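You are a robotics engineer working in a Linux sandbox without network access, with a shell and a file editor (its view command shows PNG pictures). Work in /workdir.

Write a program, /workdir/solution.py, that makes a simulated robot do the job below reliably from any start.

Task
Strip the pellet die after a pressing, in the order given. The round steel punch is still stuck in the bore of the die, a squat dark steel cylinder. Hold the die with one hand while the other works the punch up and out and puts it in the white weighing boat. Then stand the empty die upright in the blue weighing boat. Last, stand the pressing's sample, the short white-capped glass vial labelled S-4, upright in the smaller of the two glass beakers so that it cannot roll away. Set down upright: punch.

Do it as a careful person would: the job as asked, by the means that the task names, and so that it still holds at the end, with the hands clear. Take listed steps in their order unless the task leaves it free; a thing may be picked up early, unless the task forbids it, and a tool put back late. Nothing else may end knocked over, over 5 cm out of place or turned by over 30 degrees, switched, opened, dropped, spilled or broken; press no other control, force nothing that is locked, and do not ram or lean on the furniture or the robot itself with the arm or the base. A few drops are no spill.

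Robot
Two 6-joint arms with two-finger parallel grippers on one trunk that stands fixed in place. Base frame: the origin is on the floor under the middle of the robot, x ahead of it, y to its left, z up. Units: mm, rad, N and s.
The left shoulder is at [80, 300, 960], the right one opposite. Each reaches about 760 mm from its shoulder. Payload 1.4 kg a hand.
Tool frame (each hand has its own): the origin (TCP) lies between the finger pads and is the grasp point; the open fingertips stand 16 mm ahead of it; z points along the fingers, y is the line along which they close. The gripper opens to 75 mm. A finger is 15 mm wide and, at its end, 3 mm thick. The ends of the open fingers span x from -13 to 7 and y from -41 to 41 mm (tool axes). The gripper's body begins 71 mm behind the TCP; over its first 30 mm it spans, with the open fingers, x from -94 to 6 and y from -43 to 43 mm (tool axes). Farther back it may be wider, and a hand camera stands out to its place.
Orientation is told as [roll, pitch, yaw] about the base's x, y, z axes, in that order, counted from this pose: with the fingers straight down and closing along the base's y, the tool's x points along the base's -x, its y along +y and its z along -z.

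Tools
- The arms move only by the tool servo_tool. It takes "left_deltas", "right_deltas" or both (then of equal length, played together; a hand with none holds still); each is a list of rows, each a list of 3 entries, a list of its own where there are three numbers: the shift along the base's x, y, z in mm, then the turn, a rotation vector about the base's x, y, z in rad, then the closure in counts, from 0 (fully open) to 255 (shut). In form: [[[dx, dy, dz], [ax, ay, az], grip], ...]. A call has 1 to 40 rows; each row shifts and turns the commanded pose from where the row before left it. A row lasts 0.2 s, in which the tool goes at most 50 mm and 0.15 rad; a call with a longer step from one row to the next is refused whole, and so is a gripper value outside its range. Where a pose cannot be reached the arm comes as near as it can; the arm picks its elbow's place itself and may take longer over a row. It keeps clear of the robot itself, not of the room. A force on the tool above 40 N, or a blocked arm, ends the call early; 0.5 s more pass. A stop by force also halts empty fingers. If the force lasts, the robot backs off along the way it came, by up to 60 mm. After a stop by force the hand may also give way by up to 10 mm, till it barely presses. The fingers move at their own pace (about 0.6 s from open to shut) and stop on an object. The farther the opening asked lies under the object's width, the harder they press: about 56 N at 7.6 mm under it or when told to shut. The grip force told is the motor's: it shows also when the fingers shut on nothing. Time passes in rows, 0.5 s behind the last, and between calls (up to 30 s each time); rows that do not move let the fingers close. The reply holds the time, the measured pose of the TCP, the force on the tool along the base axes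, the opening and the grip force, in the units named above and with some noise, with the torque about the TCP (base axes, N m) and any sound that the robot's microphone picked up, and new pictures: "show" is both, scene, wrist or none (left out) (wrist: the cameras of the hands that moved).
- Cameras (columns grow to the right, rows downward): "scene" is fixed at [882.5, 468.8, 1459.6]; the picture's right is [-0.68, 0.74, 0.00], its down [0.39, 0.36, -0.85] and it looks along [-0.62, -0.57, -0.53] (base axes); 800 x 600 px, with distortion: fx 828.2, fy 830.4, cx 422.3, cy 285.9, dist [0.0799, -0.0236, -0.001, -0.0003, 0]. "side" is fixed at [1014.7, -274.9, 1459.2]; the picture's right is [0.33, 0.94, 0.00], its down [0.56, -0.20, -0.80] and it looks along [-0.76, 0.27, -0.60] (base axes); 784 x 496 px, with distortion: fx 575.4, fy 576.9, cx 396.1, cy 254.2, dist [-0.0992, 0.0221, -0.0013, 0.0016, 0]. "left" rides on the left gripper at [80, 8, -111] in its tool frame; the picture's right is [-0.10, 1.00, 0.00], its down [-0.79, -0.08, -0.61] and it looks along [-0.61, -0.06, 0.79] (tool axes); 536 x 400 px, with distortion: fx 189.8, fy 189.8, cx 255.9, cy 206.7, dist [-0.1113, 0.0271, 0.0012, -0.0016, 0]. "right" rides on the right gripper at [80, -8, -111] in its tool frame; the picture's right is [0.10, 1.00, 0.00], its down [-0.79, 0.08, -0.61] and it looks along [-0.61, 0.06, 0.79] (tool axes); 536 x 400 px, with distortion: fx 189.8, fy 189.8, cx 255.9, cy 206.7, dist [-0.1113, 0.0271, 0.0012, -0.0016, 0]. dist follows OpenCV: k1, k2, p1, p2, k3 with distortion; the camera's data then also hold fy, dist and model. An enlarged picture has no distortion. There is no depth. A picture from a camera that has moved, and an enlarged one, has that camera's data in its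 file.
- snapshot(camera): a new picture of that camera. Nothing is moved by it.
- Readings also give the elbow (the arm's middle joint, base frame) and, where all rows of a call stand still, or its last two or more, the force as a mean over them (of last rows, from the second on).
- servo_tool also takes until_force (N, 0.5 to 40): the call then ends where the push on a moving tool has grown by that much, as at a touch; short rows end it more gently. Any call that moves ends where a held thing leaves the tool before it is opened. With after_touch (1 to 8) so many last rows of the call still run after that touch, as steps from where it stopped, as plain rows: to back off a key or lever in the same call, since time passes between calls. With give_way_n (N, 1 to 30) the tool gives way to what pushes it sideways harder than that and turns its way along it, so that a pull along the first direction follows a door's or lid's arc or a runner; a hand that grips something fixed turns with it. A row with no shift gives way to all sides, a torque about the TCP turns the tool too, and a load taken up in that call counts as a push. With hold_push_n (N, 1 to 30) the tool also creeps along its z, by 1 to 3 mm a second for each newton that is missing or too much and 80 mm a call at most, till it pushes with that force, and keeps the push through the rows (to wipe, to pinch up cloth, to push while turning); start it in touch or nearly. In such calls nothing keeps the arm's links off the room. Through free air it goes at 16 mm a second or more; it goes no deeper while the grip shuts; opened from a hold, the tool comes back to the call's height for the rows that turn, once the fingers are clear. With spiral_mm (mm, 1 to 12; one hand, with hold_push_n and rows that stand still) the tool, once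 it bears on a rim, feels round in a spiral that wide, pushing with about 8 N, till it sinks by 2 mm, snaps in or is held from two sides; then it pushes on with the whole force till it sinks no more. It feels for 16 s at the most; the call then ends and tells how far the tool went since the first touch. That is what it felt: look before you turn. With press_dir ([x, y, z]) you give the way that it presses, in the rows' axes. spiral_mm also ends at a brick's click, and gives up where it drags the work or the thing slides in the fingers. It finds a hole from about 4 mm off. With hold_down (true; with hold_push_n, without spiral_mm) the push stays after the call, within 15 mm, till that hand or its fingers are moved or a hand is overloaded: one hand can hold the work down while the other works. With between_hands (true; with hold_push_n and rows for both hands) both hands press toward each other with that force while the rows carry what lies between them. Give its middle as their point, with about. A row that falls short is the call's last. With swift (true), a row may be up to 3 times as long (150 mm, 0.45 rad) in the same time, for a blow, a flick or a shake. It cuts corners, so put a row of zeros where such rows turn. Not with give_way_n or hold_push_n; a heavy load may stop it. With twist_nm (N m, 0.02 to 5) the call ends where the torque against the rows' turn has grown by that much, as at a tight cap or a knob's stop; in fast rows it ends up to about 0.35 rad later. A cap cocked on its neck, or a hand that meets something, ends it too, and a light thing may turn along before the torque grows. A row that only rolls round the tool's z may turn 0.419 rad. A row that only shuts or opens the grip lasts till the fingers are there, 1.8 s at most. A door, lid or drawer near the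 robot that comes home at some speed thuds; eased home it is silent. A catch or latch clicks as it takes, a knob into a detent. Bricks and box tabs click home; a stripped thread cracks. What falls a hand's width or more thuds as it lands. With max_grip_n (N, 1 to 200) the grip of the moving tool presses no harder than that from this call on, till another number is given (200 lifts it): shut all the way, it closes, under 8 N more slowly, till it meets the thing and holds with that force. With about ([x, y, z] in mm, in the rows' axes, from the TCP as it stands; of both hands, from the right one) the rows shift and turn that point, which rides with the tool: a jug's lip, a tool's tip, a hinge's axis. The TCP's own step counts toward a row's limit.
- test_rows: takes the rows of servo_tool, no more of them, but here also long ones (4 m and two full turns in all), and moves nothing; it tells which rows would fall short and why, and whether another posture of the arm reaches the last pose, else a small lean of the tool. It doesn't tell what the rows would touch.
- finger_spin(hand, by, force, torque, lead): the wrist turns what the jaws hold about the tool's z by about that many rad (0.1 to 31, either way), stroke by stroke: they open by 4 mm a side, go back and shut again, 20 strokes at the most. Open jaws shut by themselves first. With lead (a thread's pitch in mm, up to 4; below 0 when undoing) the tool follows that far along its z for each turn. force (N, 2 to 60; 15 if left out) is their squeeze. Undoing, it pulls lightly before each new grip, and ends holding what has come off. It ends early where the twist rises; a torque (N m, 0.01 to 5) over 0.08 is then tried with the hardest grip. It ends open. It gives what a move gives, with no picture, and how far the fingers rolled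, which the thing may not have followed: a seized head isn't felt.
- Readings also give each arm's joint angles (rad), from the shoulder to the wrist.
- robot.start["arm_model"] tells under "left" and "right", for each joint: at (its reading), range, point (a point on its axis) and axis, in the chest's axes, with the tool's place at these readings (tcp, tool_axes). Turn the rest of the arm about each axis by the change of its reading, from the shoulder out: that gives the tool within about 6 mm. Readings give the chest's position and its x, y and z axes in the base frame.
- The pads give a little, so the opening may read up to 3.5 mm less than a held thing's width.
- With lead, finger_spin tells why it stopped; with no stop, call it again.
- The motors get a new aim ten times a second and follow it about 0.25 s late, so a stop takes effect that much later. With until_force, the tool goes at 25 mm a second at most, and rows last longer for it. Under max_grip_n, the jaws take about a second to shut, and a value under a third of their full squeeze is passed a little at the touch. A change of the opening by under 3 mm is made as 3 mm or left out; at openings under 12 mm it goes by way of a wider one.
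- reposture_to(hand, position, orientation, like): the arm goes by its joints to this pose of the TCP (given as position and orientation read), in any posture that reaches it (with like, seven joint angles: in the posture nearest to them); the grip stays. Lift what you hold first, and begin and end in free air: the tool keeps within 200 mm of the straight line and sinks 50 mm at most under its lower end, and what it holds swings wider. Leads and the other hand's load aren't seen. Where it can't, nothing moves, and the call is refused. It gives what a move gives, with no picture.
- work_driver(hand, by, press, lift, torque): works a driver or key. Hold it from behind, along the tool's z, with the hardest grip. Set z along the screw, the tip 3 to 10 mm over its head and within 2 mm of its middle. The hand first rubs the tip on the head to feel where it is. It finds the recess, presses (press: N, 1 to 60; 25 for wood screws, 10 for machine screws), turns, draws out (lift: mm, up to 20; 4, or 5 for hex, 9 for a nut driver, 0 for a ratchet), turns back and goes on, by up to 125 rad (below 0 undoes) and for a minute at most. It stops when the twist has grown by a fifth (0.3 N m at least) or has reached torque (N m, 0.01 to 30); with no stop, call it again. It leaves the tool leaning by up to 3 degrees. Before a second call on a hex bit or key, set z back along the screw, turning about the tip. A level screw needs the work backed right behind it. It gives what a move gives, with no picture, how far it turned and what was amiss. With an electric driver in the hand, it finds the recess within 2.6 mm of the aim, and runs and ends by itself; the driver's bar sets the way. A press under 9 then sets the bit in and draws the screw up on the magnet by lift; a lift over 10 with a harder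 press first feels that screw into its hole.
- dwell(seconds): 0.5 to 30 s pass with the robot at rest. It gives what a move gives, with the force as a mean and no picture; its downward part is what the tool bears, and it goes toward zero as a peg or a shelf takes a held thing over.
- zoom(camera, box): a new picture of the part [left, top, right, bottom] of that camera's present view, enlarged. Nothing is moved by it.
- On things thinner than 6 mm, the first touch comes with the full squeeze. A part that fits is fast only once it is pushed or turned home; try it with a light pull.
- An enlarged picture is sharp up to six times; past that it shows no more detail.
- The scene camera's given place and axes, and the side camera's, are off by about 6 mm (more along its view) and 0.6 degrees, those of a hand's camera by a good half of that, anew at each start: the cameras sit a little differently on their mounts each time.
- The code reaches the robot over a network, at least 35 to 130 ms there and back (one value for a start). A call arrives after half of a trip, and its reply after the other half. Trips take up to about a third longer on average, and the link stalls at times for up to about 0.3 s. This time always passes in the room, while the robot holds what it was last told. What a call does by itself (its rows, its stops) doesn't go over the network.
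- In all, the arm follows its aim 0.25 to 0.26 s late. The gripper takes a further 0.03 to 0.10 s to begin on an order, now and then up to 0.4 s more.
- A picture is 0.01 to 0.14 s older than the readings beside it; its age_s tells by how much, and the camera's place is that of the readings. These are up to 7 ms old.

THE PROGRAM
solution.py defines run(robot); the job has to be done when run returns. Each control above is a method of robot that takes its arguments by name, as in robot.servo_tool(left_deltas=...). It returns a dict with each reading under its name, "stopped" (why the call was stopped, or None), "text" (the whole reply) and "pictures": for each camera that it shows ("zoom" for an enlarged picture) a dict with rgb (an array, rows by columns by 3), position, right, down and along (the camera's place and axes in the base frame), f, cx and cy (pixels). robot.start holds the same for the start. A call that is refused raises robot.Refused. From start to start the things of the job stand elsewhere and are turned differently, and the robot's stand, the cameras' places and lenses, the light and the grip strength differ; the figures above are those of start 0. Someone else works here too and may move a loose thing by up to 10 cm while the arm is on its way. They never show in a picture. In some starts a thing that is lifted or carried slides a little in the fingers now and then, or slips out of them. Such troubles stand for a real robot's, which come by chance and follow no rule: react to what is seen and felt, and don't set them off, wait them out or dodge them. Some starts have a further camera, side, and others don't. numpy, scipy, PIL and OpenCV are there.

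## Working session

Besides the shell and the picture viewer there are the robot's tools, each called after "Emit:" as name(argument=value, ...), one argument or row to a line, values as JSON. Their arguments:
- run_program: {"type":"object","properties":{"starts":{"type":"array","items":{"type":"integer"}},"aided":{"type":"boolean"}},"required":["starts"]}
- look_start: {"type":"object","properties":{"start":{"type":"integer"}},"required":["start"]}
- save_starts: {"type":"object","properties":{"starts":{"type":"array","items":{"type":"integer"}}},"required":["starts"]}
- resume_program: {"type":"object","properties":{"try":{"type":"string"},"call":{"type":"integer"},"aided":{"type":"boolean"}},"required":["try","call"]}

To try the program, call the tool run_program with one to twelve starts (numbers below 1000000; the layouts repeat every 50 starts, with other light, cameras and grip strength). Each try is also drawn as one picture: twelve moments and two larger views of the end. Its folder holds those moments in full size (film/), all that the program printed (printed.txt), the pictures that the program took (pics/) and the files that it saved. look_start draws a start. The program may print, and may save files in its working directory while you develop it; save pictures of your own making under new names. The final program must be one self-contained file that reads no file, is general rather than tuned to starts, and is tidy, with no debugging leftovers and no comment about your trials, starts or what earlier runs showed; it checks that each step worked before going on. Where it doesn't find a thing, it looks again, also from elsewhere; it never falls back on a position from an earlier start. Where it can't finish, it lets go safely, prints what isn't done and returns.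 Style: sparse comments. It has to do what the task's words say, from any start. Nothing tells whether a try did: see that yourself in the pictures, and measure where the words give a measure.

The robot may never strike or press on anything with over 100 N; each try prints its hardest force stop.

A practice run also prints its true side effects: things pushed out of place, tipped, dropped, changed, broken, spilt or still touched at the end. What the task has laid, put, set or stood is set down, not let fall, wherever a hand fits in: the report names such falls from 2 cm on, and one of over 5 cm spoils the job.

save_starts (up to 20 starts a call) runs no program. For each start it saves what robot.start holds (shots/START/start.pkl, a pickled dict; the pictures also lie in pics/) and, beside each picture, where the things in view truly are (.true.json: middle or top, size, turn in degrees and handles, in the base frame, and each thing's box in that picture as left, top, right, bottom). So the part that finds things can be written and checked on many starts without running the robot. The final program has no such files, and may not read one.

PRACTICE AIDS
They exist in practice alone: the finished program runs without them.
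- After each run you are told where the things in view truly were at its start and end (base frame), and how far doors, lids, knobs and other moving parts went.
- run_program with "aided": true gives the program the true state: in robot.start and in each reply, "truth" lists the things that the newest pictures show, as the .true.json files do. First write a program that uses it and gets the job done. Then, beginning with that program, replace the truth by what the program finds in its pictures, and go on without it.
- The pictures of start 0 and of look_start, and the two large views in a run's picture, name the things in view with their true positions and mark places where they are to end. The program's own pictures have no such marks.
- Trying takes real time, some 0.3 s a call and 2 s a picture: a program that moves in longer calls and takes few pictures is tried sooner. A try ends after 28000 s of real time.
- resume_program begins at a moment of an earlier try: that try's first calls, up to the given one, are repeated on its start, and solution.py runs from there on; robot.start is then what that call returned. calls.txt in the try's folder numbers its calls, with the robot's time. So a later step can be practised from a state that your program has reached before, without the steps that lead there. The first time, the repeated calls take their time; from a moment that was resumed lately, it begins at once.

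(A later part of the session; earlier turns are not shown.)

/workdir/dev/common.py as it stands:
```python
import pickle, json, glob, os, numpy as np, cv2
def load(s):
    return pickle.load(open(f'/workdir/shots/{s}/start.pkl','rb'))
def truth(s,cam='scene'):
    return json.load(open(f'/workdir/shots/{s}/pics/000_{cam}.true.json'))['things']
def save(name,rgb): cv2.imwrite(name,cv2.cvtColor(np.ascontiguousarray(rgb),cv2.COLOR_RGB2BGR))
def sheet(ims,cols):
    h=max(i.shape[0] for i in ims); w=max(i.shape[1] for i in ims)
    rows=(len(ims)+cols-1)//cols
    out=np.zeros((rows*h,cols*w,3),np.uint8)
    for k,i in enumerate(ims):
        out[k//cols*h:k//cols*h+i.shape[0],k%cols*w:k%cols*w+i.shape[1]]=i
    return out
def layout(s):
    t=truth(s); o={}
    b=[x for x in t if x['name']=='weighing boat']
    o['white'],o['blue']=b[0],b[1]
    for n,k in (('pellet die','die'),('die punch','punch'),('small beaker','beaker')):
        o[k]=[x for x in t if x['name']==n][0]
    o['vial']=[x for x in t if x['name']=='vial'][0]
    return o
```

```bash
cd /workdir; grep -n "^def \|^class \|    def " dev/main.py
```

```text
23:class Setback(Exception):
27:class Impasse(Exception):
31:def turn(vector):
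35:def turn_of(matrix):
39:def unit(v):
43:def apart(a, b):
47:def tilt(rot):
51:def steady(rot):
56:def tipped(bearing, angle):
61:def bearing_of(rot):
65:def on_bench(pos, height=0.0):
69:def around(pos, half):
73:def placed(spheres, pose):
77:def postures(angle):
83:def middle_of(shape, pose):
87:def end_for_end(shape, pose):
91:def from_foot(shape, rot):
96:def hull_of(profile):
102:class Lathe:
106:    def __init__(self, profile, rings, recess=((0, 0),), opaque_from=0.0, weight=0.0):
112:    def outline(self, eye, pitch=1.5):
139:class Boat:
145:    def outline(self, eye, pitch=1.5):
159:class OpenFingers:
165:    def outline(self, eye, pitch=1.0):
175:def loaded_die(rise):
204:class View:
207:    def __init__(self, picture):
218:    def project(self, points):
230:    def scale(self, point):
233:    def masks(self, uv):
237:    def shows(self, uv, margin=3):
240:    def hide(self, points):
243:    def box(self, point, radius):
249:    def colours(self, points):
255:    def gradient(self):
260:    def noise(self):
264:    def field(self, blur):
276:    def trace(self, points, tangents):
281:    def nearest_edges(self, uv, normal, width):
304:def refine(view, shape, seed, prior, spread, start=2.5):
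333:def sweep(view, shape, places, rots, blur):
348:def likeliest(view, shape, patches, rots, blur, count, spacing):
358:def search(view, shape, prior, spread, reach, depths=(0,), rots=None):
371:def best_depth(view, shape, seen, prior):
378:def scan(view, shape, area, angle, count):
389:def any_posture(view, shape, spots):
391:    def support(fit):
407:def best_of(sightings, enough=1.0):
417:def blueness(view, boat):
423:def white_capped(view, vial):
442:def attitude(heading, lean):
447:def forward(rot):
451:def lean_of(rot):
455:def landing(shape, hold, foot, heading, lying=False):
464:def shifted(pose, back=0.0, up=0.0, aside=0.0):
468:def distance(a, b, lever):
472:def between(a, b, step):
477:def joints_for(side, pose):
491:def pose_for(side, q):
500:def jacobian_for(side, q):
507:def hand_spheres(opening):
518:def clearance(spheres, obstacles):
527:def gap_between(a, b):
531:class Hand:
534:    def __init__(self, name, start):
550:    def note(self, reading):
556:    def pose(self):
560:    def reading_at(self, pose):
564:    def bias(self):
568:    def give(self, joints):
572:    def bearing(self, bias):
577:    def ease(self, pose):
583:    def rows(self, waypoints=(), step=30.0, load=None, bias=None):
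604:    def view(self, picture=None):
613:    def learn(self, seen, where):
632:    def take(self, thing, where):
638:    def release(self):
642:    def cargo(self):
646:    def landing(self, foot, heading, lying=False):
649:    def spheres(self):
656:class Grip(namedtuple("Grip", "height past width force leans")):
659:    def pose(self, where, heading, lean):
664:    def hold(self, lean):
669:    def opening(self):
686:class Thing:
689:    def __init__(self, name, shape, grips=(None, None, None), seat=0.0, blue=None):
695:    def pos(self):
699:    def upright(self):
703:    def obstacle(self):
708:    def coloured_like(self, view, seen):
711:    def is_in(self, vessel, within=28):
715:class Job:
716:    def __init__(self, robot):
732:    def other(self, hand):
735:    def nearer(self, point):
739:    def front(self):
745:    def play(self, rows, **options):
762:    def move(self, paths, step=30.0, within=None):
777:    def grip(self, hand, opening, force=200):
781:    def obstacles(self, *but):
785:    def route(self, hand, goal, margin, start=None):
801:    def park(self, hand):
809:    def placed_view(self, camera, picture=None):
816:    def picture(self, camera, point=None, radius=None):
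823:    def covers(self, camera, point):
827:    def calibrate(self, hand):
839:    def resting(self, view, thing, seen):
861:    def inspect(self, camera, thing, guess, reach):
875:    def study(self, camera, thing, guess):
885:    def hunt(self, camera, thing, area):
899:    def revisit(self, cameras, thing):
903:    def from_above(self, hand, spot, height, looks):
912:    def rounds_of_looks(self, thing, wide):
925:    def plausible(self, thing, seen):
931:    def locate(self, thing, wide=True):
949:    def look_for_punch_in_die(self):
959:    def take_stock(self):
975:    def sight(self, hand, thing, where, reach):
987:    def check_hold(self, hand):
1003:    def rating(self, hand, poses, opening, obstacles):
1016:    def stations(self, grasp):
1023:    def pick_rating(self, hand, where, grip, heading, lean, obstacles):
1030:    def place_rating(self, hand, pose, thing, obstacles, rim):
1033:    def plan_transfer(self, thing, grip, spots, vessel=None, hands=None):
1050:    def plan_landing(self, hand, spot, vessel=None, lying=False):
1065:    def plan_pull(self, spot, puller):
1076:    def free_spots(self, thing, near):
1081:        def inside(spot):
1089:    def handy_spots(self, hand, thing):
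1097:    def approach(self, hand, thing, grip, heading, lean, where, stages):
1118:    def settle(self, hand, thing, grip, heading, lean, where):
1127:    def close_on(self, hand, thing, grip, where):
1134:    def pick(self, thing, plan):
1149:    def set_down(self, hand, pose, gap):
1159:    def let_go(self, hand, gap):
1173:    def pose_in(self, hand, vessel, spot, heading, height):
1183:    def sight_vessel(self, hand, vessel):
1185:        def cost(route):
1206:    def put(self, hand, vessel):
1222:    def put_aside(self, hand, spots):
1231:        def goal():
1239:    def pull(self, puller, bias, length):
1260:    def roomier_spot(self, puller, rating):
1271:    def strip(self):
1297:    def set_upright(self, thing):
1312:    def advance(self, thing, vessel):
1323:    def clear_hands(self):
1333:    def left_to_do(self):
1338:    def work(self):
1353:    def give_up(self):
1367:def run(robot):
```

```bash
cd /workdir; sed -n 656,830p dev/main.py
```

```text
class Grip(namedtuple("Grip", "height past width force leans")):
    """The fingertips' height and reach past the thing's axis, its width there, the squeeze and the leans that suit."""

    def pose(self, where, heading, lean):
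        rot = attitude(heading, lean)
        tips = self.height * UP + np.sign(lean) * self.past * forward(rot)
        return Pose(where.pos + where.rot @ (tips - rot @ FINGERTIP), where.rot @ rot)

    def hold(self, lean):
        pos, rot = self.pose(Pose(np.zeros(3)), 0, lean)
        return Pose(-rot.T @ pos, rot.T)

    @property
    def opening(self):
        return min(self.width + 22, OPEN)


ANY_LEAN = [*range(30, 70, 5), *range(-30, -70, -5)]
CROSSWISE = [*range(70, 155, 10), *range(-70, -155, -10)]
HOLD_DIE = Grip(31, 2, 52, 200, [59])
PULL_PUNCH = Grip(53.5, 5, 34, 200, [63])
LIFT_DIE = Grip(31, 8, 52, 200, range(30, 65, 5))
LIFT_PUNCH = Grip(44, 5, 34, 200, range(30, 70, 5))
LIFT_VIAL = Grip(57, 3.5, 24, 20, range(20, 50, 2))
DIE_GRIPS = LIFT_DIE, LIFT_DIE._replace(leans=ANY_LEAN), Grip(20, 8, 52, 200, CROSSWISE)
PUNCH_GRIPS = LIFT_PUNCH, LIFT_PUNCH._replace(leans=ANY_LEAN), Grip(18, 5, 28.4, 200, CROSSWISE)
VIAL_GRIPS = LIFT_VIAL, Grip(38, 2, 27, 20, ANY_LEAN), Grip(24, 3, 27, 20, CROSSWISE)
ROUNDS = 20


class Thing:
    """Something on the bench. What is handled has grips to lift it, to stand it up and to lay it down."""

    def __init__(self, name, shape, grips=(None, None, None), seat=0.0, blue=None):
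        self.name, self.shape, self.seat, self.blue = name, shape, seat, blue
        self.lift, self.righting, self.laying = grips
        self.pose, self.dropped = None, False

    @property
    def pos(self):
        return self.pose.pos

    @property
    def upright(self):
        return tilt(self.pose.rot) < UPRIGHT

    @property
    def obstacle(self):
        points = placed(self.shape.hull, self.pose)
        middle = points[:, :2].mean(0)
        return Obstacle(middle, np.hypot(*(points[:, :2] - middle).T).max(), points[:, 2].max())

    def coloured_like(self, view, seen):
        return self.blue is None or (blueness(view, seen) > 0.15) == self.blue

    def is_in(self, vessel, within=28):
        return bool(self.pose and vessel.pose) and apart(self.obstacle.middle, vessel.pos) < within


class Job:
    def __init__(self, robot):
        self.robot = robot
        self.hands = self.left, self.right = Hand("left", robot.start), Hand("right", robot.start)
        self.fixed = {name: robot.start["pictures"][name] for name in ("scene", "side") if name in robot.start["pictures"]}
        self.sag = dict.fromkeys(self.fixed, 0.0)
        self.die = Thing("die", loaded_die(0), DIE_GRIPS, seat=7.0)
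        self.punch = Thing("punch", PUNCH, PUNCH_GRIPS, seat=3.0)
        self.vial = Thing("vial", VIAL, VIAL_GRIPS, seat=4.0)
        self.white = Thing("white boat", BOAT, blue=False)
        self.blue = Thing("blue boat", BOAT, blue=True)
        self.beaker = Thing("small beaker", BEAKER)
        self.vessels = [self.blue, self.white, self.beaker]
        self.things = self.vessels + [self.die, self.vial, self.punch]
        self.chores = [(self.punch, self.white), (self.die, self.blue), (self.vial, self.beaker)]
        self.footings, self.misses, self.pinning = [], [], []

    def other(self, hand):
        return self.right if hand is self.left else self.left

    def nearer(self, point):
        return self.left if point[1] > 0 else self.right

    @property
    def front(self):
        """The bench is known to come this near to the robot."""
        return min(x for x, _ in self.footings)

    # Moving

    def play(self, rows, **options):
        length = max(map(len, rows.values()))
        rows = {hand: own + hand.rows() * (length - len(own)) for hand, own in rows.items()}
        for k in range(0, length, 40):
            reply = self.robot.servo_tool(**{hand.name + "_deltas": own[k:k + 40] for hand, own in rows.items()}, **options)
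            trouble = reply["stopped"]
            for hand in self.hands:
                hand.note(reply)
                if hand.held and hand.width < hand.hold_width - 7:
                    trouble = f"the {hand.held.name} left the fingers"
                    hand.held.pose, hand.held.dropped = Pose(on_bench(hand.cargo.pos)), True
                    hand.release()
            if trouble:
                for hand in rows:
                    hand.aim, hand.load = hand.read, 0.0
                raise Setback(trouble)

    def move(self, paths, step=30.0, within=None):
        """Follow the paths, then correct until each hand is about that near its last pose; joints stick and jump."""
        for hand in paths:
            if np.abs(hand.bias).max() > 0.12:  # the robot has cut its aim short at a joint's limit
                hand.aim = hand.aim - hand.bias
        for allowance in 0.35 * np.arange(8):
            self.play({hand: hand.rows(path, step) for hand, path in paths.items()})
            paths = {hand: path[-1:] for hand, path in paths.items()
                     if within and distance(hand.pose, path[-1], 70) > within + allowance}
            if not paths:
                return
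        for hand, path in paths.items():
            if distance(hand.pose, path[-1], 70) > 4 + 2 * within:
                raise Setback(f"the {hand.name} hand doesn't get to its place")

    def grip(self, hand, opening, force=200):
        hand.opening = opening
        self.play({hand: hand.rows()}, max_grip_n=force)

    def obstacles(self, *but):
        carried = [hand.held for hand in self.hands if hand.carrying]
        return [thing.obstacle for thing in self.things if thing.pose and thing not in carried and thing not in but]

    def route(self, hand, goal, margin, start=None):
        """A way just high enough over all that stands about, to the goal or above it. Cargo is carried low."""
        start = start or hand.pose
        path = [start] + between(start, goal, 25)
        if hand.carrying:
            path = [Pose(np.r_[pos[:2], goal.pos[2] - apart(pos, goal.pos) / 2], rot) for pos, rot in path]
        spheres, obstacles, needs = hand.spheres(), self.obstacles(), []
        for pose in path:
            x, y, z, r = placed(spheres, pose).T
            floor = np.full_like(z, BENCH)
            for middle, radius, top in obstacles:
                over = np.hypot(x - middle[0], y - middle[1]) < radius + r + margin
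                floor[over] = np.maximum(floor[over], top)
            needs.append(pose.pos[2] + (floor + 0.7 * margin + r - z).max())
        return [Pose(np.r_[pos[:2], max(pos[2], *needs[max(k - 1, 0):k + 2])], rot) for k, (pos, rot) in enumerate(path)]

    def park(self, hand):
        if hand.pose.pos[2] < BENCH + 80:
            self.move({hand: [shifted(hand.pose, up=45)]}, 12)
        if distance(hand.pose, hand.home, 70) > 40:
            self.move({hand: self.route(hand, hand.home, 35)}, 45)

    # Looking

    def placed_view(self, camera, picture=None):
        if isinstance(camera, Hand):
            return camera.view(picture)
        view = View(picture or self.fixed[camera])
        view.eye[2] += self.sag[camera]
        return view

    def picture(self, camera, point=None, radius=None):
        name = camera.name if isinstance(camera, Hand) else camera
        if point is None:
            return self.placed_view(camera, self.robot.snapshot(camera=name)["pictures"][name])
        box = self.placed_view(camera).box(point, radius)
        return self.placed_view(camera, self.robot.zoom(camera=name, box=box)["pictures"]["zoom"])

    def covers(self, camera, point):
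        view = self.placed_view(camera)
        return view.shows(view.project(point))

    def calibrate(self, hand):
        """Find where the hand's camera sits by its view of the open fingers."""
        best = 0.5
        for lean in (40, 25, 55, 15):
```

```bash
cd /workdir; sed -n 945,1375p dev/main.py
```

```text
        self.footings += [] if thing.pose else [best.pos[:2]]
        thing.pose = Pose(best.pos, best.rot)
        return True

    def look_for_punch_in_die(self):
        """Give the die the shape that fits it best: empty, or with the punch drawn some way out."""
        shapes = [DIE] + [loaded_die(rise) for rise in range(0, 37, 3)]
        scores = np.zeros(len(shapes))
        for camera in self.fixed:
            view = self.picture(camera, self.die.pos + 45 * self.die.pose.rot[:, 2], 70)
            body = search(view, DIE, self.die.pose, FIXED_SPREAD, 20)
            scores += [refine(view, shape, body, body, FIXED_SPREAD / 2).score for shape in shapes]
        self.die.shape = shapes[scores.argmax()]

    def take_stock(self):
        """Find everything anew. A boat that isn't found lying flat may be tipped by what rests on its rim."""
        in_doubt = self.punch.pose and apart(self.punch.pos, self.die.pos) < 45
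        self.pinning = []
        for thing in self.things:
            if in_doubt and thing in (self.die, self.punch):
                self.look_for_punch_in_die()
            if thing is self.punch and self.die.shape is not DIE:
                thing.pose, thing.dropped = None, False
                continue
            loads = [load for load, _ in self.chores if thing in self.vessels and load.is_in(thing, 65)]
            if not self.locate(thing, wide=not loads):
                if not loads:
                    raise Impasse(f"the {thing.name} isn't to be seen")
                self.pinning += loads if thing.shape is BOAT else []

    def sight(self, hand, thing, where, reach):
        """The thing's pose as this hand's camera has it; None if it isn't near the pose expected."""
        view = self.picture(hand, middle_of(thing.shape, where), 45 + reach)
        if hand.held:
            view.hide(placed(hand.held.shape.hull, hand.cargo)[:, :3])
        seen = search(view, thing.shape, where, HAND_SPREAD, reach, np.linspace(-0.6, 0.6, 5) * reach)
        seen = best_depth(view, thing.shape, seen, where)
        enough = LIKELY if tilt(where.rot) < UPRIGHT and thing is not self.beaker else FAINT
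        if seen.score < enough or not thing.coloured_like(view, seen) or tilt(where.rot.T @ seen.rot) > 12:
            return None
        return hand.learn(seen, where) if apart(seen.pos, where.pos) < reach + 5 else None

    def check_hold(self, hand):
        """Measure anew how the cargo sits in the fingers."""
        cargo, hold = hand.cargo, hand.hold
        shape = LABELLED_VIAL if hand.held is self.vial else hand.held.shape
        view = self.picture(hand, middle_of(shape, cargo), 48)
        view.eye, view.axes = hand.eye + hand.mount, hand.eye_axes
        seen = refine(view, shape, hold, hold, HELD_SPREAD / [8, 1, 8, 1, 12, 1], 1.5)
        swings = [turn([0, a, 0]) @ hold.rot for a in np.arange(-0.3, 0.31, 0.1)]
        slid = search(view, shape, hold, HELD_SPREAD, 15, (-8, 0, 8), swings)
        if slid.score > seen.score + 0.07:
            seen = slid
        if seen.score > 0.35:
            hand.hold = Pose(seen.pos, seen.rot)

    # Choosing poses

    def rating(self, hand, poses, opening, obstacles):
        """At most 1; above 0 where all the poses are in reach and the hand is clear of everything."""
        ease = 1.0
        for pose in poses:
            ease = min(ease, hand.ease(pose))
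            if ease <= 0:
                return ease - 2
        spheres, other = np.vstack([placed(hand_spheres(round(opening)), pose) for pose in poses]), self.other(hand)
        gap = min(clearance(spheres, obstacles), gap_between(spheres, placed(other.spheres(), other.pose)) - 15)
        over_bench = (spheres[:, 2] - spheres[:, 3]).min() - BENCH
        wrist = joints_for(hand.side, poses[0])[4:]
        return min(ease, gap / 25, (over_bench - 2) / 4) - 0.03 * np.abs(wrist).sum()

    def stations(self, grasp):
        """The poses from which the hand looks on its way to the grasp, and the grasp."""
        top = grasp.pos[2] - BENCH
        back = np.interp(lean_of(grasp.rot), [-40, 15, 34, 55], [-0.3, 0.3, 0.3, 1])
        return [shifted(grasp, 60 * back, max(50, 120 - top)), shifted(grasp, 25 * back, max(30, 80 - top)),
                shifted(grasp, 12 * back, 10), grasp]

    def pick_rating(self, hand, where, grip, heading, lean, obstacles):
        missed = sum(miss.hand is hand and apart(miss.pos, where.pos) < 15 and abs(miss.heading - heading) < 20
                     for miss in self.misses)
        poses = self.stations(grip.pose(where, heading, lean))[::-1]
        rating = self.rating(hand, poses, grip.opening, obstacles)
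        return min(rating, rating * 0.7 ** missed) - 0.1 * missed

    def place_rating(self, hand, pose, thing, obstacles, rim):
        return self.rating(hand, [pose, shifted(pose, up=rim + 12)], 2 * thing.shape.radius + 10, obstacles)

    def plan_transfer(self, thing, grip, spots, vessel=None, hands=None):
        """How well, and with which hand, heading and lean, the thing is best taken to one of those spots."""
        beside = self.obstacles(thing, *(v for v in self.vessels if thing.is_in(v)))
        there, rim = self.obstacles(thing, vessel), vessel.shape.height if vessel else 0
        headings = (np.degrees(bearing_of(thing.pose.rot)) + np.arange(0, 360, 10)) % 360 - 180
        options = []
        for lean in grip.leans:
            hold = grip.hold(lean)
            landings = [landing(thing.shape, hold, spot, h, grip is thing.laying) for spot in spots for h in HEADINGS[::2]]
            for hand in hands or self.hands:
                pick, heading = max((self.pick_rating(hand, thing.pose, grip, h, lean, beside), h) for h in headings)
                place = max((self.place_rating(hand, pose, thing, there, rim) for pose in landings if pick > -1), default=-2)
                rating = min(pick, place, 0.75) + 0.02 * (pick + place)
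                options.append((rating - 0.012 * (abs(lean) - grip.leans[0]) * thing.upright, rating, hand.name, heading, lean))
        _, rating, name, heading, lean = max(options)
        return Plan(rating, grip, getattr(self, name), heading, lean)

    def plan_landing(self, hand, spot, vessel=None, lying=False):
        """How well, and at which heading, the hand can put its cargo there; what is laid has to be easy to stand up."""
        thing, obstacles, options = hand.held, self.obstacles(vessel), []
        for heading in HEADINGS[::4] if lying else HEADINGS:
            pose = hand.landing(spot, heading, lying)
            swing = np.linalg.norm(turn_of(pose.rot @ hand.pose.rot.T))
            rating = self.place_rating(hand, pose, thing, obstacles, vessel.shape.height if vessel else 0)
            if lying and rating > 0:
                thing.pose = Pose(pose.pos + pose.rot @ hand.hold.pos, pose.rot @ hand.hold.rot)
                righting = self.plan_transfer(thing, thing.righting, self.handy_spots(hand, thing)[::2], hands=[hand])
                rating = min(rating, max(righting.rating, righting.rating / 20))
            if swing < 2.6:
                options.append((rating - 0.02 * swing, heading))
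        return max(options, default=(-2, 0))

    def plan_pull(self, spot, puller):
        """How well the hands fit round the die at that spot; the holder's heading and the puller's."""
        obstacles, choices = self.obstacles(self.die), []
        for hand, grip in ((self.other(puller), HOLD_DIE), (puller, PULL_PUNCH)):
            options = [(self.pick_rating(hand, Pose(spot), grip, h, grip.leans[0], obstacles), h)
                       for h in HEADINGS[HEADINGS * hand.side <= -30]]
            choices.append(options)
        pairs = [(min(a, b, (45 - skew) / 25) - 0.002 * skew, h, k)
                 for a, h in choices[0] for b, k in choices[1] for skew in [abs(abs(h - k) - 180)]]
        return max(pairs)

    def free_spots(self, thing, near):
        """Clear places in the part of the bench that things first stood on, the near and the well inside first."""
        known = cv2.convexHull(np.array(self.footings + [(self.front + 25, y) for _, y in self.footings], np.float32))
        obstacles = self.obstacles(thing)

        def inside(spot):
            return min(cv2.pointPolygonTest(known, tuple(spot[:2]), True), 20)

        spots = [on_bench(near[:2] + [x, y]) for x in range(-240, 241, 20) for y in range(-240, 241, 20)]
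        spots = [spot for spot in spots if inside(spot) > -25
                 and all(apart(spot, middle) > thing.shape.radius + radius + 25 for middle, radius, _ in obstacles)]
        return sorted(spots, key=lambda spot: apart(spot, near) - 2 * inside(spot))

    def handy_spots(self, hand, thing):
        """A few clear places, from beside the thing to where this hand turns most freely."""
        middle = hand.cargo.pos[:2] if hand.carrying else thing.obstacle.middle
        lists = [self.free_spots(thing, middle + share * (hand.home.pos[:2] - middle)) for share in (0, 0.4, 0.8)]
        return [spot for spots in lists for spot in spots[:13:12]]

    # Handling

    def approach(self, hand, thing, grip, heading, lean, where, stages):
        """Go through those stations, looking at each; returns the thing's pose as this hand sees it."""
        self.misses.append(Miss(thing, thing.pos, hand, heading))
        for stage in stages:
            station = self.stations(grip.pose(where, heading, lean))[stage]
            if stage == 0:
                hand.opening = grip.opening
                path = self.route(hand, station, 35)
            elif stage == 1:
                path = [shifted(station, up=hand.pose.pos[2] - station.pos[2]), station]
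            else:
                path = [station]
            self.move({hand: path}, (45, 20, 12)[stage], within=(6, 3, 2.5)[stage])
            where = self.sight(hand, thing, where, (33, 12, 6)[stage])
            if where is None:
                raise Setback(f"the {thing.name} isn't where it was")
        if 2 in stages:
            where = self.settle(hand, thing, grip, heading, lean, where)
        self.misses.pop()
        return where

    def settle(self, hand, thing, grip, heading, lean, where):
        """Go on to the grasp, and correct until a look from there confirms it."""
        for _ in range(3):
            self.move({hand: [grip.pose(where, heading, lean)]}, 6, within=1.3)
            where = self.sight(hand, thing, where, 6) or where
            if np.linalg.norm(grip.pose(where, heading, lean).pos - hand.pose.pos) < 2.8:
                break
        return where

    def close_on(self, hand, thing, grip, where):
        self.grip(hand, 0, grip.force)
        if abs(hand.width - grip.width + 1) > 4:
            self.grip(hand, grip.opening)
            raise Setback(f"the fingers missed the {thing.name}")
        hand.take(thing, where)

    def pick(self, thing, plan):
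        """Lift the thing as planned; returns the hand that carries it."""
        rating, grip, hand, heading, lean = plan
        if rating < (-0.3 if grip is thing.lift else -0.65):
            raise Impasse(f"no hand has room and reach to move the {thing.name}")
        where = self.approach(hand, thing, grip, heading, lean, thing.pose, range(3))
        bias, grasp = hand.bias, hand.pose
        self.close_on(hand, thing, grip, where)
        hand.carrying = True
        self.play({hand: hand.rows([shifted(grasp, up=14)], 7, load=thing.shape.weight)})
        self.move({hand: [shifted(grasp, up=14)]}, 7, within=4)
        hand.load = float(np.clip(hand.bearing(bias), 0, 9))
        self.check_hold(hand)
        return hand

    def set_down(self, hand, pose, gap):
        """Lower the cargo until it bears on what is under it, and let go."""
        self.move({hand: [shifted(pose, up=5)]}, 8, within=1.3)
        self.play({hand: hand.rows([shifted(pose, up=-1)], 1.5, load=-0.6)})
        above = hand.pose.pos[2] - pose.pos[2]
        if above > 7:
            raise Setback(f"the {hand.held.name} doesn't go all the way down")
        hand.held.pose, hand.held.dropped = Pose(hand.cargo.pos - above * UP, pose.rot @ hand.hold.rot), False
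        self.let_go(hand, gap)

    def let_go(self, hand, gap):
        """Open and rise. Fingers that wedge against a wall would lift it, so they shut and try again higher up."""
        here, opening, force = hand.pose, min(hand.width + gap, OPEN), hand.held.lift.force
        hand.release()
        self.grip(hand, opening)
        for rise in (2.5, 5, 7.5, 10):
            if hand.width > opening - 0.8:
                break
            self.grip(hand, 0, force)
            self.move({hand: [shifted(here, up=rise)]}, 3, within=1)
            self.grip(hand, opening)
        hand.load = 0.0
        self.move({hand: [shifted(here, up=50)]}, 12)

    def pose_in(self, hand, vessel, spot, heading, height):
        """The hand's pose with its cargo that high over the spot; in the beaker the fingers have to fit in as well."""
        pose = hand.landing(on_bench(spot, height), heading)
        if vessel is not self.beaker:
            return pose
        lean, tips = lean_of(pose.rot), pose.pos + pose.rot @ FINGERTIP
        past = (tips - spot) @ forward(pose.rot)
        too_deep = BENCH + BEAKER.height - (18.5 - 0.2 * lean) - tips[2]
        return shifted(pose, -np.clip(0.48 * (lean - 14.5) - past, 0, 8), max(too_deep, 0))

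    def sight_vessel(self, hand, vessel):
        """Carry the cargo low to the vessel's side, away from the bench's edge; returns the vessel's pose and a heading."""
        def cost(route):
            pos, rot = route[-1]
            return 2 * pos[2] + apart(pos, hand.pose.pos) + 8 * max(self.front - (pos + rot @ hand.hold.pos)[0], 0)

        for attempt in range(4):
            rating, heading = self.plan_landing(hand, on_bench(vessel.pos, hand.held.seat), vessel)
            if rating < -0.3:
                raise Setback(f"the {hand.name} hand doesn't get at the {vessel.name}")
            low = hand.landing(on_bench(vessel.pos, 34 if vessel.shape is BOAT else 15), heading)
            looks = [shifted(low, back, 0, side * aside) for back, aside in ((25, 70), (60, 55)) for side in (1, -1)]
            looks = [look for look in looks if self.rating(hand, [look], hand.width, []) > 0]
            routes = sorted((self.route(hand, look, 18) for look in looks), key=cost)
            routes.append(self.route(hand, low, 18))
            self.move({hand: routes[min(attempt % 2, len(routes) - 1)]}, 25)
            where = self.sight(hand, vessel, vessel.pose, 30 + 7 * attempt)
            if where:
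                return where, heading
            if not self.locate(vessel, wide=False):
                break
        raise Setback(f"the {vessel.name} isn't where it was")

    def put(self, hand, vessel):
        """Stand the cargo in the vessel."""
        vessel.pose, heading = self.sight_vessel(hand, vessel)
        self.check_hold(hand)
        over = self.pose_in(hand, vessel, vessel.pos, heading, vessel.shape.height + 8)
        self.move({hand: self.route(hand, over, 11) + [over]}, 18, within=4)
        if vessel is self.beaker:
            self.move({hand: [self.pose_in(hand, vessel, vessel.pos, heading, 22)]}, 14, within=2)
        where = self.sight(hand, vessel, vessel.pose, 10)
        if where is None:
            raise Setback(f"the {vessel.name} isn't where it was")
        vessel.pose = where
        self.check_hold(hand)
        seated = self.pose_in(hand, vessel, where.pos, heading, hand.held.seat)
        self.set_down(hand, seated, 3.5 if vessel is self.beaker else 13)

    def put_aside(self, hand, spots):
        """Put the cargo on one of those spots, else back where it was; what is held crosswise is laid."""
        lying, options = tilt(DOWN @ hand.hold.rot) > 68, []
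        for spot in spots:
            options.append((*self.plan_landing(hand, spot, lying=lying), spot))
            if options[-1][0] > 0.4:
                break
        rating, heading, spot = max(options, key=lambda option: option[0], default=(-1, 0, None))

        def goal():
            return hand.landing(spot, heading, lying) if rating > -0.3 else hand.taken_at

        over = shifted(goal(), up=15)
        self.move({hand: self.route(hand, over, 20) + [over]}, 25, within=3)
        self.check_hold(hand)
        self.set_down(hand, goal(), 13)

    def pull(self, puller, bias, length):
        """Draw the punch straight up while the other hand presses the die to the bench."""
        holder = self.other(puller)
        start, pinned, pinned_bias = puller.pose, holder.pose, holder.bias
        force, rise = PUNCH.weight, 0.0
        for stroke in range(40):
            twist = turn(UP * 0.06 * (-1) ** stroke * (force > 2 * PUNCH.weight))
            axis = start.pos + start.rot @ puller.hold.pos
            goal = Pose(axis + twist @ (start.pos - axis) + (rise + 7) * UP, twist @ start.rot)
            puller.load = force
            self.play({puller: puller.rows([goal], 3, bias=bias),
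                       holder: holder.rows([pinned], load=-force - 1, bias=pinned_bias)})
            gained = puller.pose.pos[2] - start.pos[2] - rise
            rise += gained
            if rise > length:
                return
            force = np.clip(force + np.clip(1 - gained / 5, -1, 1), PUNCH.weight, 25)
        raise Setback("the punch won't come out")

    # The steps of the job

    def roomier_spot(self, puller, rating):
        """A place for the die where both hands get at it better, if there is one."""
        best, found = rating + 0.15, None
        for spot in self.free_spots(self.die, self.die.pos)[:150]:
            rating = self.plan_pull(spot, puller)[0] - apart(spot, self.die.pos) / 2000
            if rating > best:
                best, found = rating, spot
            if best > 0.75:
                break
        return found

    def strip(self):
        die = self.die
        puller = self.left if self.white.pos[1] > die.pos[1] else self.right
        holder = self.other(puller)
        rating, hold_heading, pull_heading = self.plan_pull(die.pos, puller)
        spot = self.roomier_spot(puller, rating) if rating < 0.45 else None
        if spot is not None:
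            self.put_aside(self.pick(die, self.plan_transfer(die, die.lift, [spot])), [spot])
            return
        if rating < 0:
            raise Impasse("the hands don't fit round the die")
        rise = die.shape.height - PUNCH.height - PUNCH_SEAT
        head = PULL_PUNCH._replace(height=PULL_PUNCH.height + rise)
        hold = holder, die, HOLD_DIE, hold_heading, HOLD_DIE.leans[0]
        held_at = self.approach(*hold, die.pose, [0, 1])
        pulled_at = self.approach(puller, die, head, pull_heading, head.leans[0], die.pose, range(3))
        bias = puller.bias
        self.close_on(puller, self.punch, head, Pose(pulled_at.pos + (PUNCH_SEAT + rise) * UP))
        self.close_on(holder, die, HOLD_DIE, self.approach(*hold, held_at, [2]))
        out = shifted(puller.pose, up=50 - rise)
        self.punch.pose = die.pose
        self.pull(puller, bias, 42 - rise)
        die.shape, puller.carrying, puller.load = DIE, True, PUNCH.weight
        self.move({puller: [out] + self.route(puller, shifted(out, 85, -46), 12, out)}, 20)
        self.put(puller, self.white)

    def set_upright(self, thing):
        """Stand the thing on a free place; if no hand can do that from how it lies, lay it down anew."""
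        if thing.is_in(self.beaker):
            raise Impasse(f"the {thing.name} leans in the beaker, where the fingers don't get at it")
        head = thing.pos + thing.righting.height * thing.pose.rot[:, 2]
        behind_rim = head[2] < BENCH + BOAT.height + 8 and any(map(thing.is_in, self.vessels))
        plans = []
        for grip in [thing.laying] if behind_rim else [thing.righting, thing.laying]:
            plans += [self.plan_transfer(thing, grip, self.handy_spots(hand, thing), hands=[hand]) for hand in self.hands]
            plan = max(plans, key=lambda plan: plan.rating)
            if plan.rating > 0 or thing.upright:
                break
        spots = self.handy_spots(plan.hand, thing)
        self.put_aside(self.pick(thing, plan), spots)

    def advance(self, thing, vessel):
        stuck = self.die.shape is not DIE
        thing = self.pinning[0] if self.pinning else self.die if stuck else thing
        if self.pinning or not thing.upright:
            self.set_upright(thing)
        elif stuck:
            self.strip()
        else:
            plan = self.plan_transfer(thing, thing.lift, [on_bench(vessel.pos, thing.seat)], vessel)
            self.put(self.pick(thing, plan), vessel)

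    def clear_hands(self):
        """Set down what is carried, let go and draw back."""
        for hand in sorted(self.hands, key=lambda hand: (hand.carrying, -hand.pose.pos[2])):
            if hand.carrying:
                self.put_aside(hand, self.handy_spots(hand, hand.held))
            elif hand.held:
                self.play({hand: hand.rows([hand.pose], load=0.0)})
                self.let_go(hand, 22)
            self.park(hand)

    def left_to_do(self):
        return [(thing, vessel) for thing, vessel in self.chores
                if not (thing.is_in(vessel) and thing.upright) or thing in self.pinning
                or thing.dropped and vessel.shape is BOAT]

    def work(self):
        self.move({hand: [shifted(hand.pose, up=100), hand.home] for hand in self.hands}, 45)
        for hand in self.hands:
            self.calibrate(hand)
        for _ in range(ROUNDS):
            try:
                self.clear_hands()
                self.take_stock()
                if not self.left_to_do():
                    return
                self.advance(*self.left_to_do()[0])
            except Setback as setback:
                print(f"Setback: {setback}.")
        raise Impasse("too many setbacks")

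    def give_up(self):
        """Draw back; what finds no better place is lowered where it is."""
        for attempt in range(3):
            try:
                for hand in self.hands:
                    if hand.carrying and attempt:
                        self.move({hand: [shifted(hand.pose, up=BENCH - hand.cargo.pos[2])]}, 8)
                        self.let_go(hand, 13)
                self.clear_hands()
                return
            except (Setback, self.robot.Refused) as setback:
                print(f"Setback: {setback}.")


def run(robot):
    job = Job(robot)
    try:
        job.work()
        print("Done: the punch, the die and the vial stand in their places.")
    except (Impasse, Setback, robot.Refused) as reason:
        job.give_up()
        undone = ", ".join(f"{thing.name} into the {vessel.name}" for thing, vessel in job.left_to_do())
        print(f"Stopped because {reason}. Not done: {undone or 'the last check'}.")
```

```bash
cd /workdir; cat dev/t51.py | head -40; sed -n 1,200p dev/wrap.py | head -120
```

```text
import glob,re,sys,numpy as np
for f in sorted(sum((glob.glob(f'/workdir/runs/{p}*/log.txt') for p in sys.argv[1:]),[])):
    run=f.split('/')[-2]; L=open(f).read().split('\n'); st={}
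    for i,l in enumerate(L):
        if 'take_stock' in l: st={m[0].strip():(np.array(m[1].split(),float),m[2]) for m in re.findall(r'(?:None|\|) ([a-z ]+) \[([^\]]*)\](?: TILT (\d+))?',l)}
        m=re.search(r'> pick (\w+) (\(.*\))',l)
        if m and m[1] in st:
            p,t=st[m[1]]; d=min(np.linalg.norm((p-st[b][0])[:2]) for b in ('white boat','blue boat'))
            if t or d<50:
                res='?'
                for x in L[i+1:]:
                    if '! pick' in x: res=x.split('! pick')[1]; break
                    if '> put' in x: res='ok'; break
                print(run[4:],m[1],'tilt',t or 0,'z %.0f'%(p[2]-860),'boat %.0f'%d if d<60 else 'bench',re.sub(r'\.\d\d ',' ',m[2][5:]),res[:40])
import sys, pickle, time, traceback, functools
import main
from main import *
from common import save, sheet
np.set_printoptions(precision=1,suppress=True,linewidth=200)
DIAG=False
LOG=open('log.txt','w'); IMS=[]; S=dict(clock=0,truth=None,ctx='',n=0); REC=[]
def P(*a): print('%5.1f #%d'%(S['clock'],S['n']),*a,file=LOG,flush=True)
def overlay(view,shape,s,text):
    im=(255*(view.rgb/255.)**.75).astype(np.uint8)
    local,_=shape.outline(s.rot.T@(view.eye-s.pos),pitch=2.5)
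    for u in view.project(s.pos+local@s.rot.T): cv2.circle(im,(int(round(u[0])),int(round(u[1]))),1,(255,0,0),-1)
    im=cv2.resize(im,(400,300),interpolation=cv2.INTER_AREA)
    cv2.putText(im,text,(4,16),0,0.5,(255,255,0),2); return im
def shape_name(shape):
    for k in ('DIE','PUNCH','VIAL','BEAKER','BOAT','LABELLED_VIAL'):
        if shape is getattr(main,k): return k
    return type(shape).__name__ if not isinstance(shape,Lathe) else 'LOADED%d'%(shape.height-59)
_search=main.search
def search(view,shape,prior,spread,reach,*a,**k):
    s=_search(view,shape,prior,spread,reach,*a,**k); name=shape_name(shape)
    kind='held' if spread is main.HELD_SPREAD else 'look'
    P(f'  {kind}[{len(IMS)}]',S['cam'],name,'%.2f'%s.score,s.pos,'d',s.pos-prior.pos,'tilt %.1f'%tilt(s.rot),truth_of(name,s))
    IMS.append(overlay(view,shape,s,f'{len(IMS)} {S["cam"]} {kind} {name} {s.score:.2f}'))
    REC.append(dict(name=name,kind=kind,cam=S['cam'],jpg=cv2.imencode('.png',view.rgb)[1],geo=(view.eye,view.axes,view.focal,view.centre),prior=tuple(prior),reach=reach,s=tuple(s),truth=S['truth']))
    S['best']=s
    return s
main.search=search
_bd=main.best_depth
def best_depth(view,shape,seen,prior):
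    s=_bd(view,shape,seen,prior)
    if np.linalg.norm(s.pos-seen.pos)>1.5: P('  DEPTH',shape_name(shape),'%.2f -> %.2f'%(seen.score,s.score),s.pos-seen.pos)
    return s
main.best_depth=best_depth
def truth_of(name,s):
    key={'DIE':'pellet die','PUNCH':'die punch','VIAL':'vial','LABELLED_VIAL':'vial','BEAKER':'small beaker','BOAT':'weighing boat'}.get(name,'pellet die' if name[:4]=='LOAD' else None)
    c=[t for t in S['truth'] or [] if t['name']==key]
    if not c: return ''
    t=min(c,key=lambda t:apart(t['centre'],s.pos)); return f"| true {np.array(t['centre'])} tilt {t.get('tilt')}"
class Spy:
    def __init__(s,robot):
        s.r=robot; s.start=robot.start; s.Refused=robot.Refused
        import os,re; m=re.search(r'start(\d+)',os.getcwd())
        if m and 300<=int(m[1])<400:
            s.start=dict(s.start,pictures={k:v for k,v in s.start['pictures'].items() if k!='side'}); P('NO SIDE CAMERA')
    def __getattr__(s,k):
        f=getattr(s.r,k)
        def call(**a):
            t=time.time(); r=f(**a); S['n']+=1; S[k]=S.get(k,0)+time.time()-t; S['r']=r
            if r.get('clock'): S['clock']=r['clock']
            if 'camera' in a: S['cam']=a['camera']; S['truth']=r.get('truth')
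            if r.get('stopped'): P('STOPPED',r['stopped'])
            if k=='servo_tool' and 'sound' in r['text'].lower(): P('TEXT',[l for l in r['text'].split('\n') if 'sound' in l.lower()])
            return r
        return call
def show(v):
    if isinstance(v,(Hand,Thing)): return v.name
    if isinstance(v,Grip): return 'g%g'%v.height
    if isinstance(v,Sighting): return f'{v.pos} axis {v.rot[:,2].round(2).tolist()} {v.score:.2f}'
    if isinstance(v,Pose): return str(v.pos)
    if isinstance(v,float): return '%.2f'%v
    if isinstance(v,(tuple,list)): return '('+' '.join(map(show,v))+')'
    return str(v)
def trace(name,before=False,after=None):
    f=getattr(Job,name,None)
    if f is None: return
    def g(self,*a,**k):
        if before: P('>',name,*[show(x) for x in a if isinstance(x,(Hand,Thing,Plan,Pose,float,int))])
        try: r=f(self,*a,**k)
        except (Setback,Impasse) as e:
            if before: P('!',name,e)
            raise
        if not before and sys._getframe(1).f_code.co_name!='plan_landing': P(name,*map(show,a),'=',show(r),after(self,*a) if after else '')
        return r
    setattr(Job,name,g)
for n in ('put_aside','strip','advance','pick','put','pull','let_go','park','set_down','set_upright','give_up','from_above'): trace(n,True)
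trace('take_stock',after=lambda j:' | '.join(f'{t.name} {t.pos}'+('' if t.upright else ' TILT %d'%tilt(t.pose.rot)) for t in j.things if t.pose))
trace('look_for_punch_in_die',after=lambda j:shape_name(j.die.shape))
for n in ('locate','plan_transfer','roomier_spot'): trace(n)
trace('grip',after=lambda j,h,*a:f'width {h.width} force {S["r"][h.name+"_gripper_force"]}')
trace('calibrate',after=lambda j,h:h.mount)
trace('check_hold',after=lambda j,h:f'hold {h.hold.pos} swing {np.degrees(np.arctan2(h.hold.rot[0,2],-h.hold.rot[2,2])):.1f} side {np.degrees(h.hold.rot[1,2]):.1f} w {h.width} load {h.load:.1f}')
_move=Job.move
def move(self,paths,step=30.0,within=None):
    n=S['n']; S['hist']=[]
    try: _move(self,paths,step,within)
    finally:
      for h,p in paths.items():
        e=h.pose.pos-p[-1].pos
        if np.linalg.norm(e)>(within*1.5 if within else 15):
            P('  MOVE off',h.name,e,'calls',S['n']-n,'q',np.degrees(h.read))
            qt=h.reading_at(p[-1])
            for x in S['hist'][-6:]: P('      dq',(x[h][0]-qt)*1000,'lag',(x[h][1]-x[h][0])*1000,x[h][2])
Job.move=move
_play=Job.play
def play(self,rows,**o):
    _play(self,rows,**o); S.setdefault('hist',[]).append({h:(h.read,h.aim,S['r'][h.name+'_force']) for h in self.hands})
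    if S.get('verbose') or sys._getframe(1).f_code.co_name in('pull','put','set_down','grip'): P('   at',*[f'{h.name} {h.pose.pos} tilt {180-tilt(h.pose.rot):.1f} load {h.load:.1f}'+(f' q {np.degrees(h.read)} lag {(h.aim-h.read)*1000}' if S.get('verbose') else '') for h in rows])
Job.play=play
_approach=Job.approach
def approach(self,hand,thing,grip,heading,lean,where,stages):
    P('> approach',hand.name,thing.name,'%d %d'%(heading,lean),list(stages)); S['verbose']=DIAG and thing is self.vial
    r=_approach(self,hand,thing,grip,heading,lean,where,stages); S['verbose']=False
    if DIAG and 2 in stages:
        v=self.picture(hand,middle_of(thing.shape,r),50); s=search(v,thing.shape,r,HAND_SPREAD,6,np.linspace(-3.6,3.6,5)); P('  FINAL',thing.name,'%.2f'%s.score,s.pos-r.pos)
    if 2 in stages: P('  arrived',hand.pose.pos-grip.pose(r,heading,lean).pos,'shift',hand.shift,'err',np.degrees(hand.error))
    return r
Job.approach=approach
_resting=Job.resting
def resting(self,view,thing,seen):
    if sys._getframe(1).f_code.co_name=='<genexpr>' and S.get('studied') is not view and (_resting(self,view,thing,seen) or seen.score<LIKELY):
        S['studied']=view
        IMS.append(overlay(view,thing.shape,seen,f'{len(IMS)} {S["cam"]} study {thing.name} {seen.score:.2f}')); P(f'  study[{len(IMS)-1}]',S['cam'],thing.name,show(seen),truth_of(shape_name(thing.shape),seen))
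    return _resting(self,view,thing,seen)
Job.resting=resting
try: import faults; faults.install(S,P)
except ImportError: pass
def run(robot):
    t=time.time(); import os; P('cwd',os.getcwd())
    try: main.run(Spy(robot))
```

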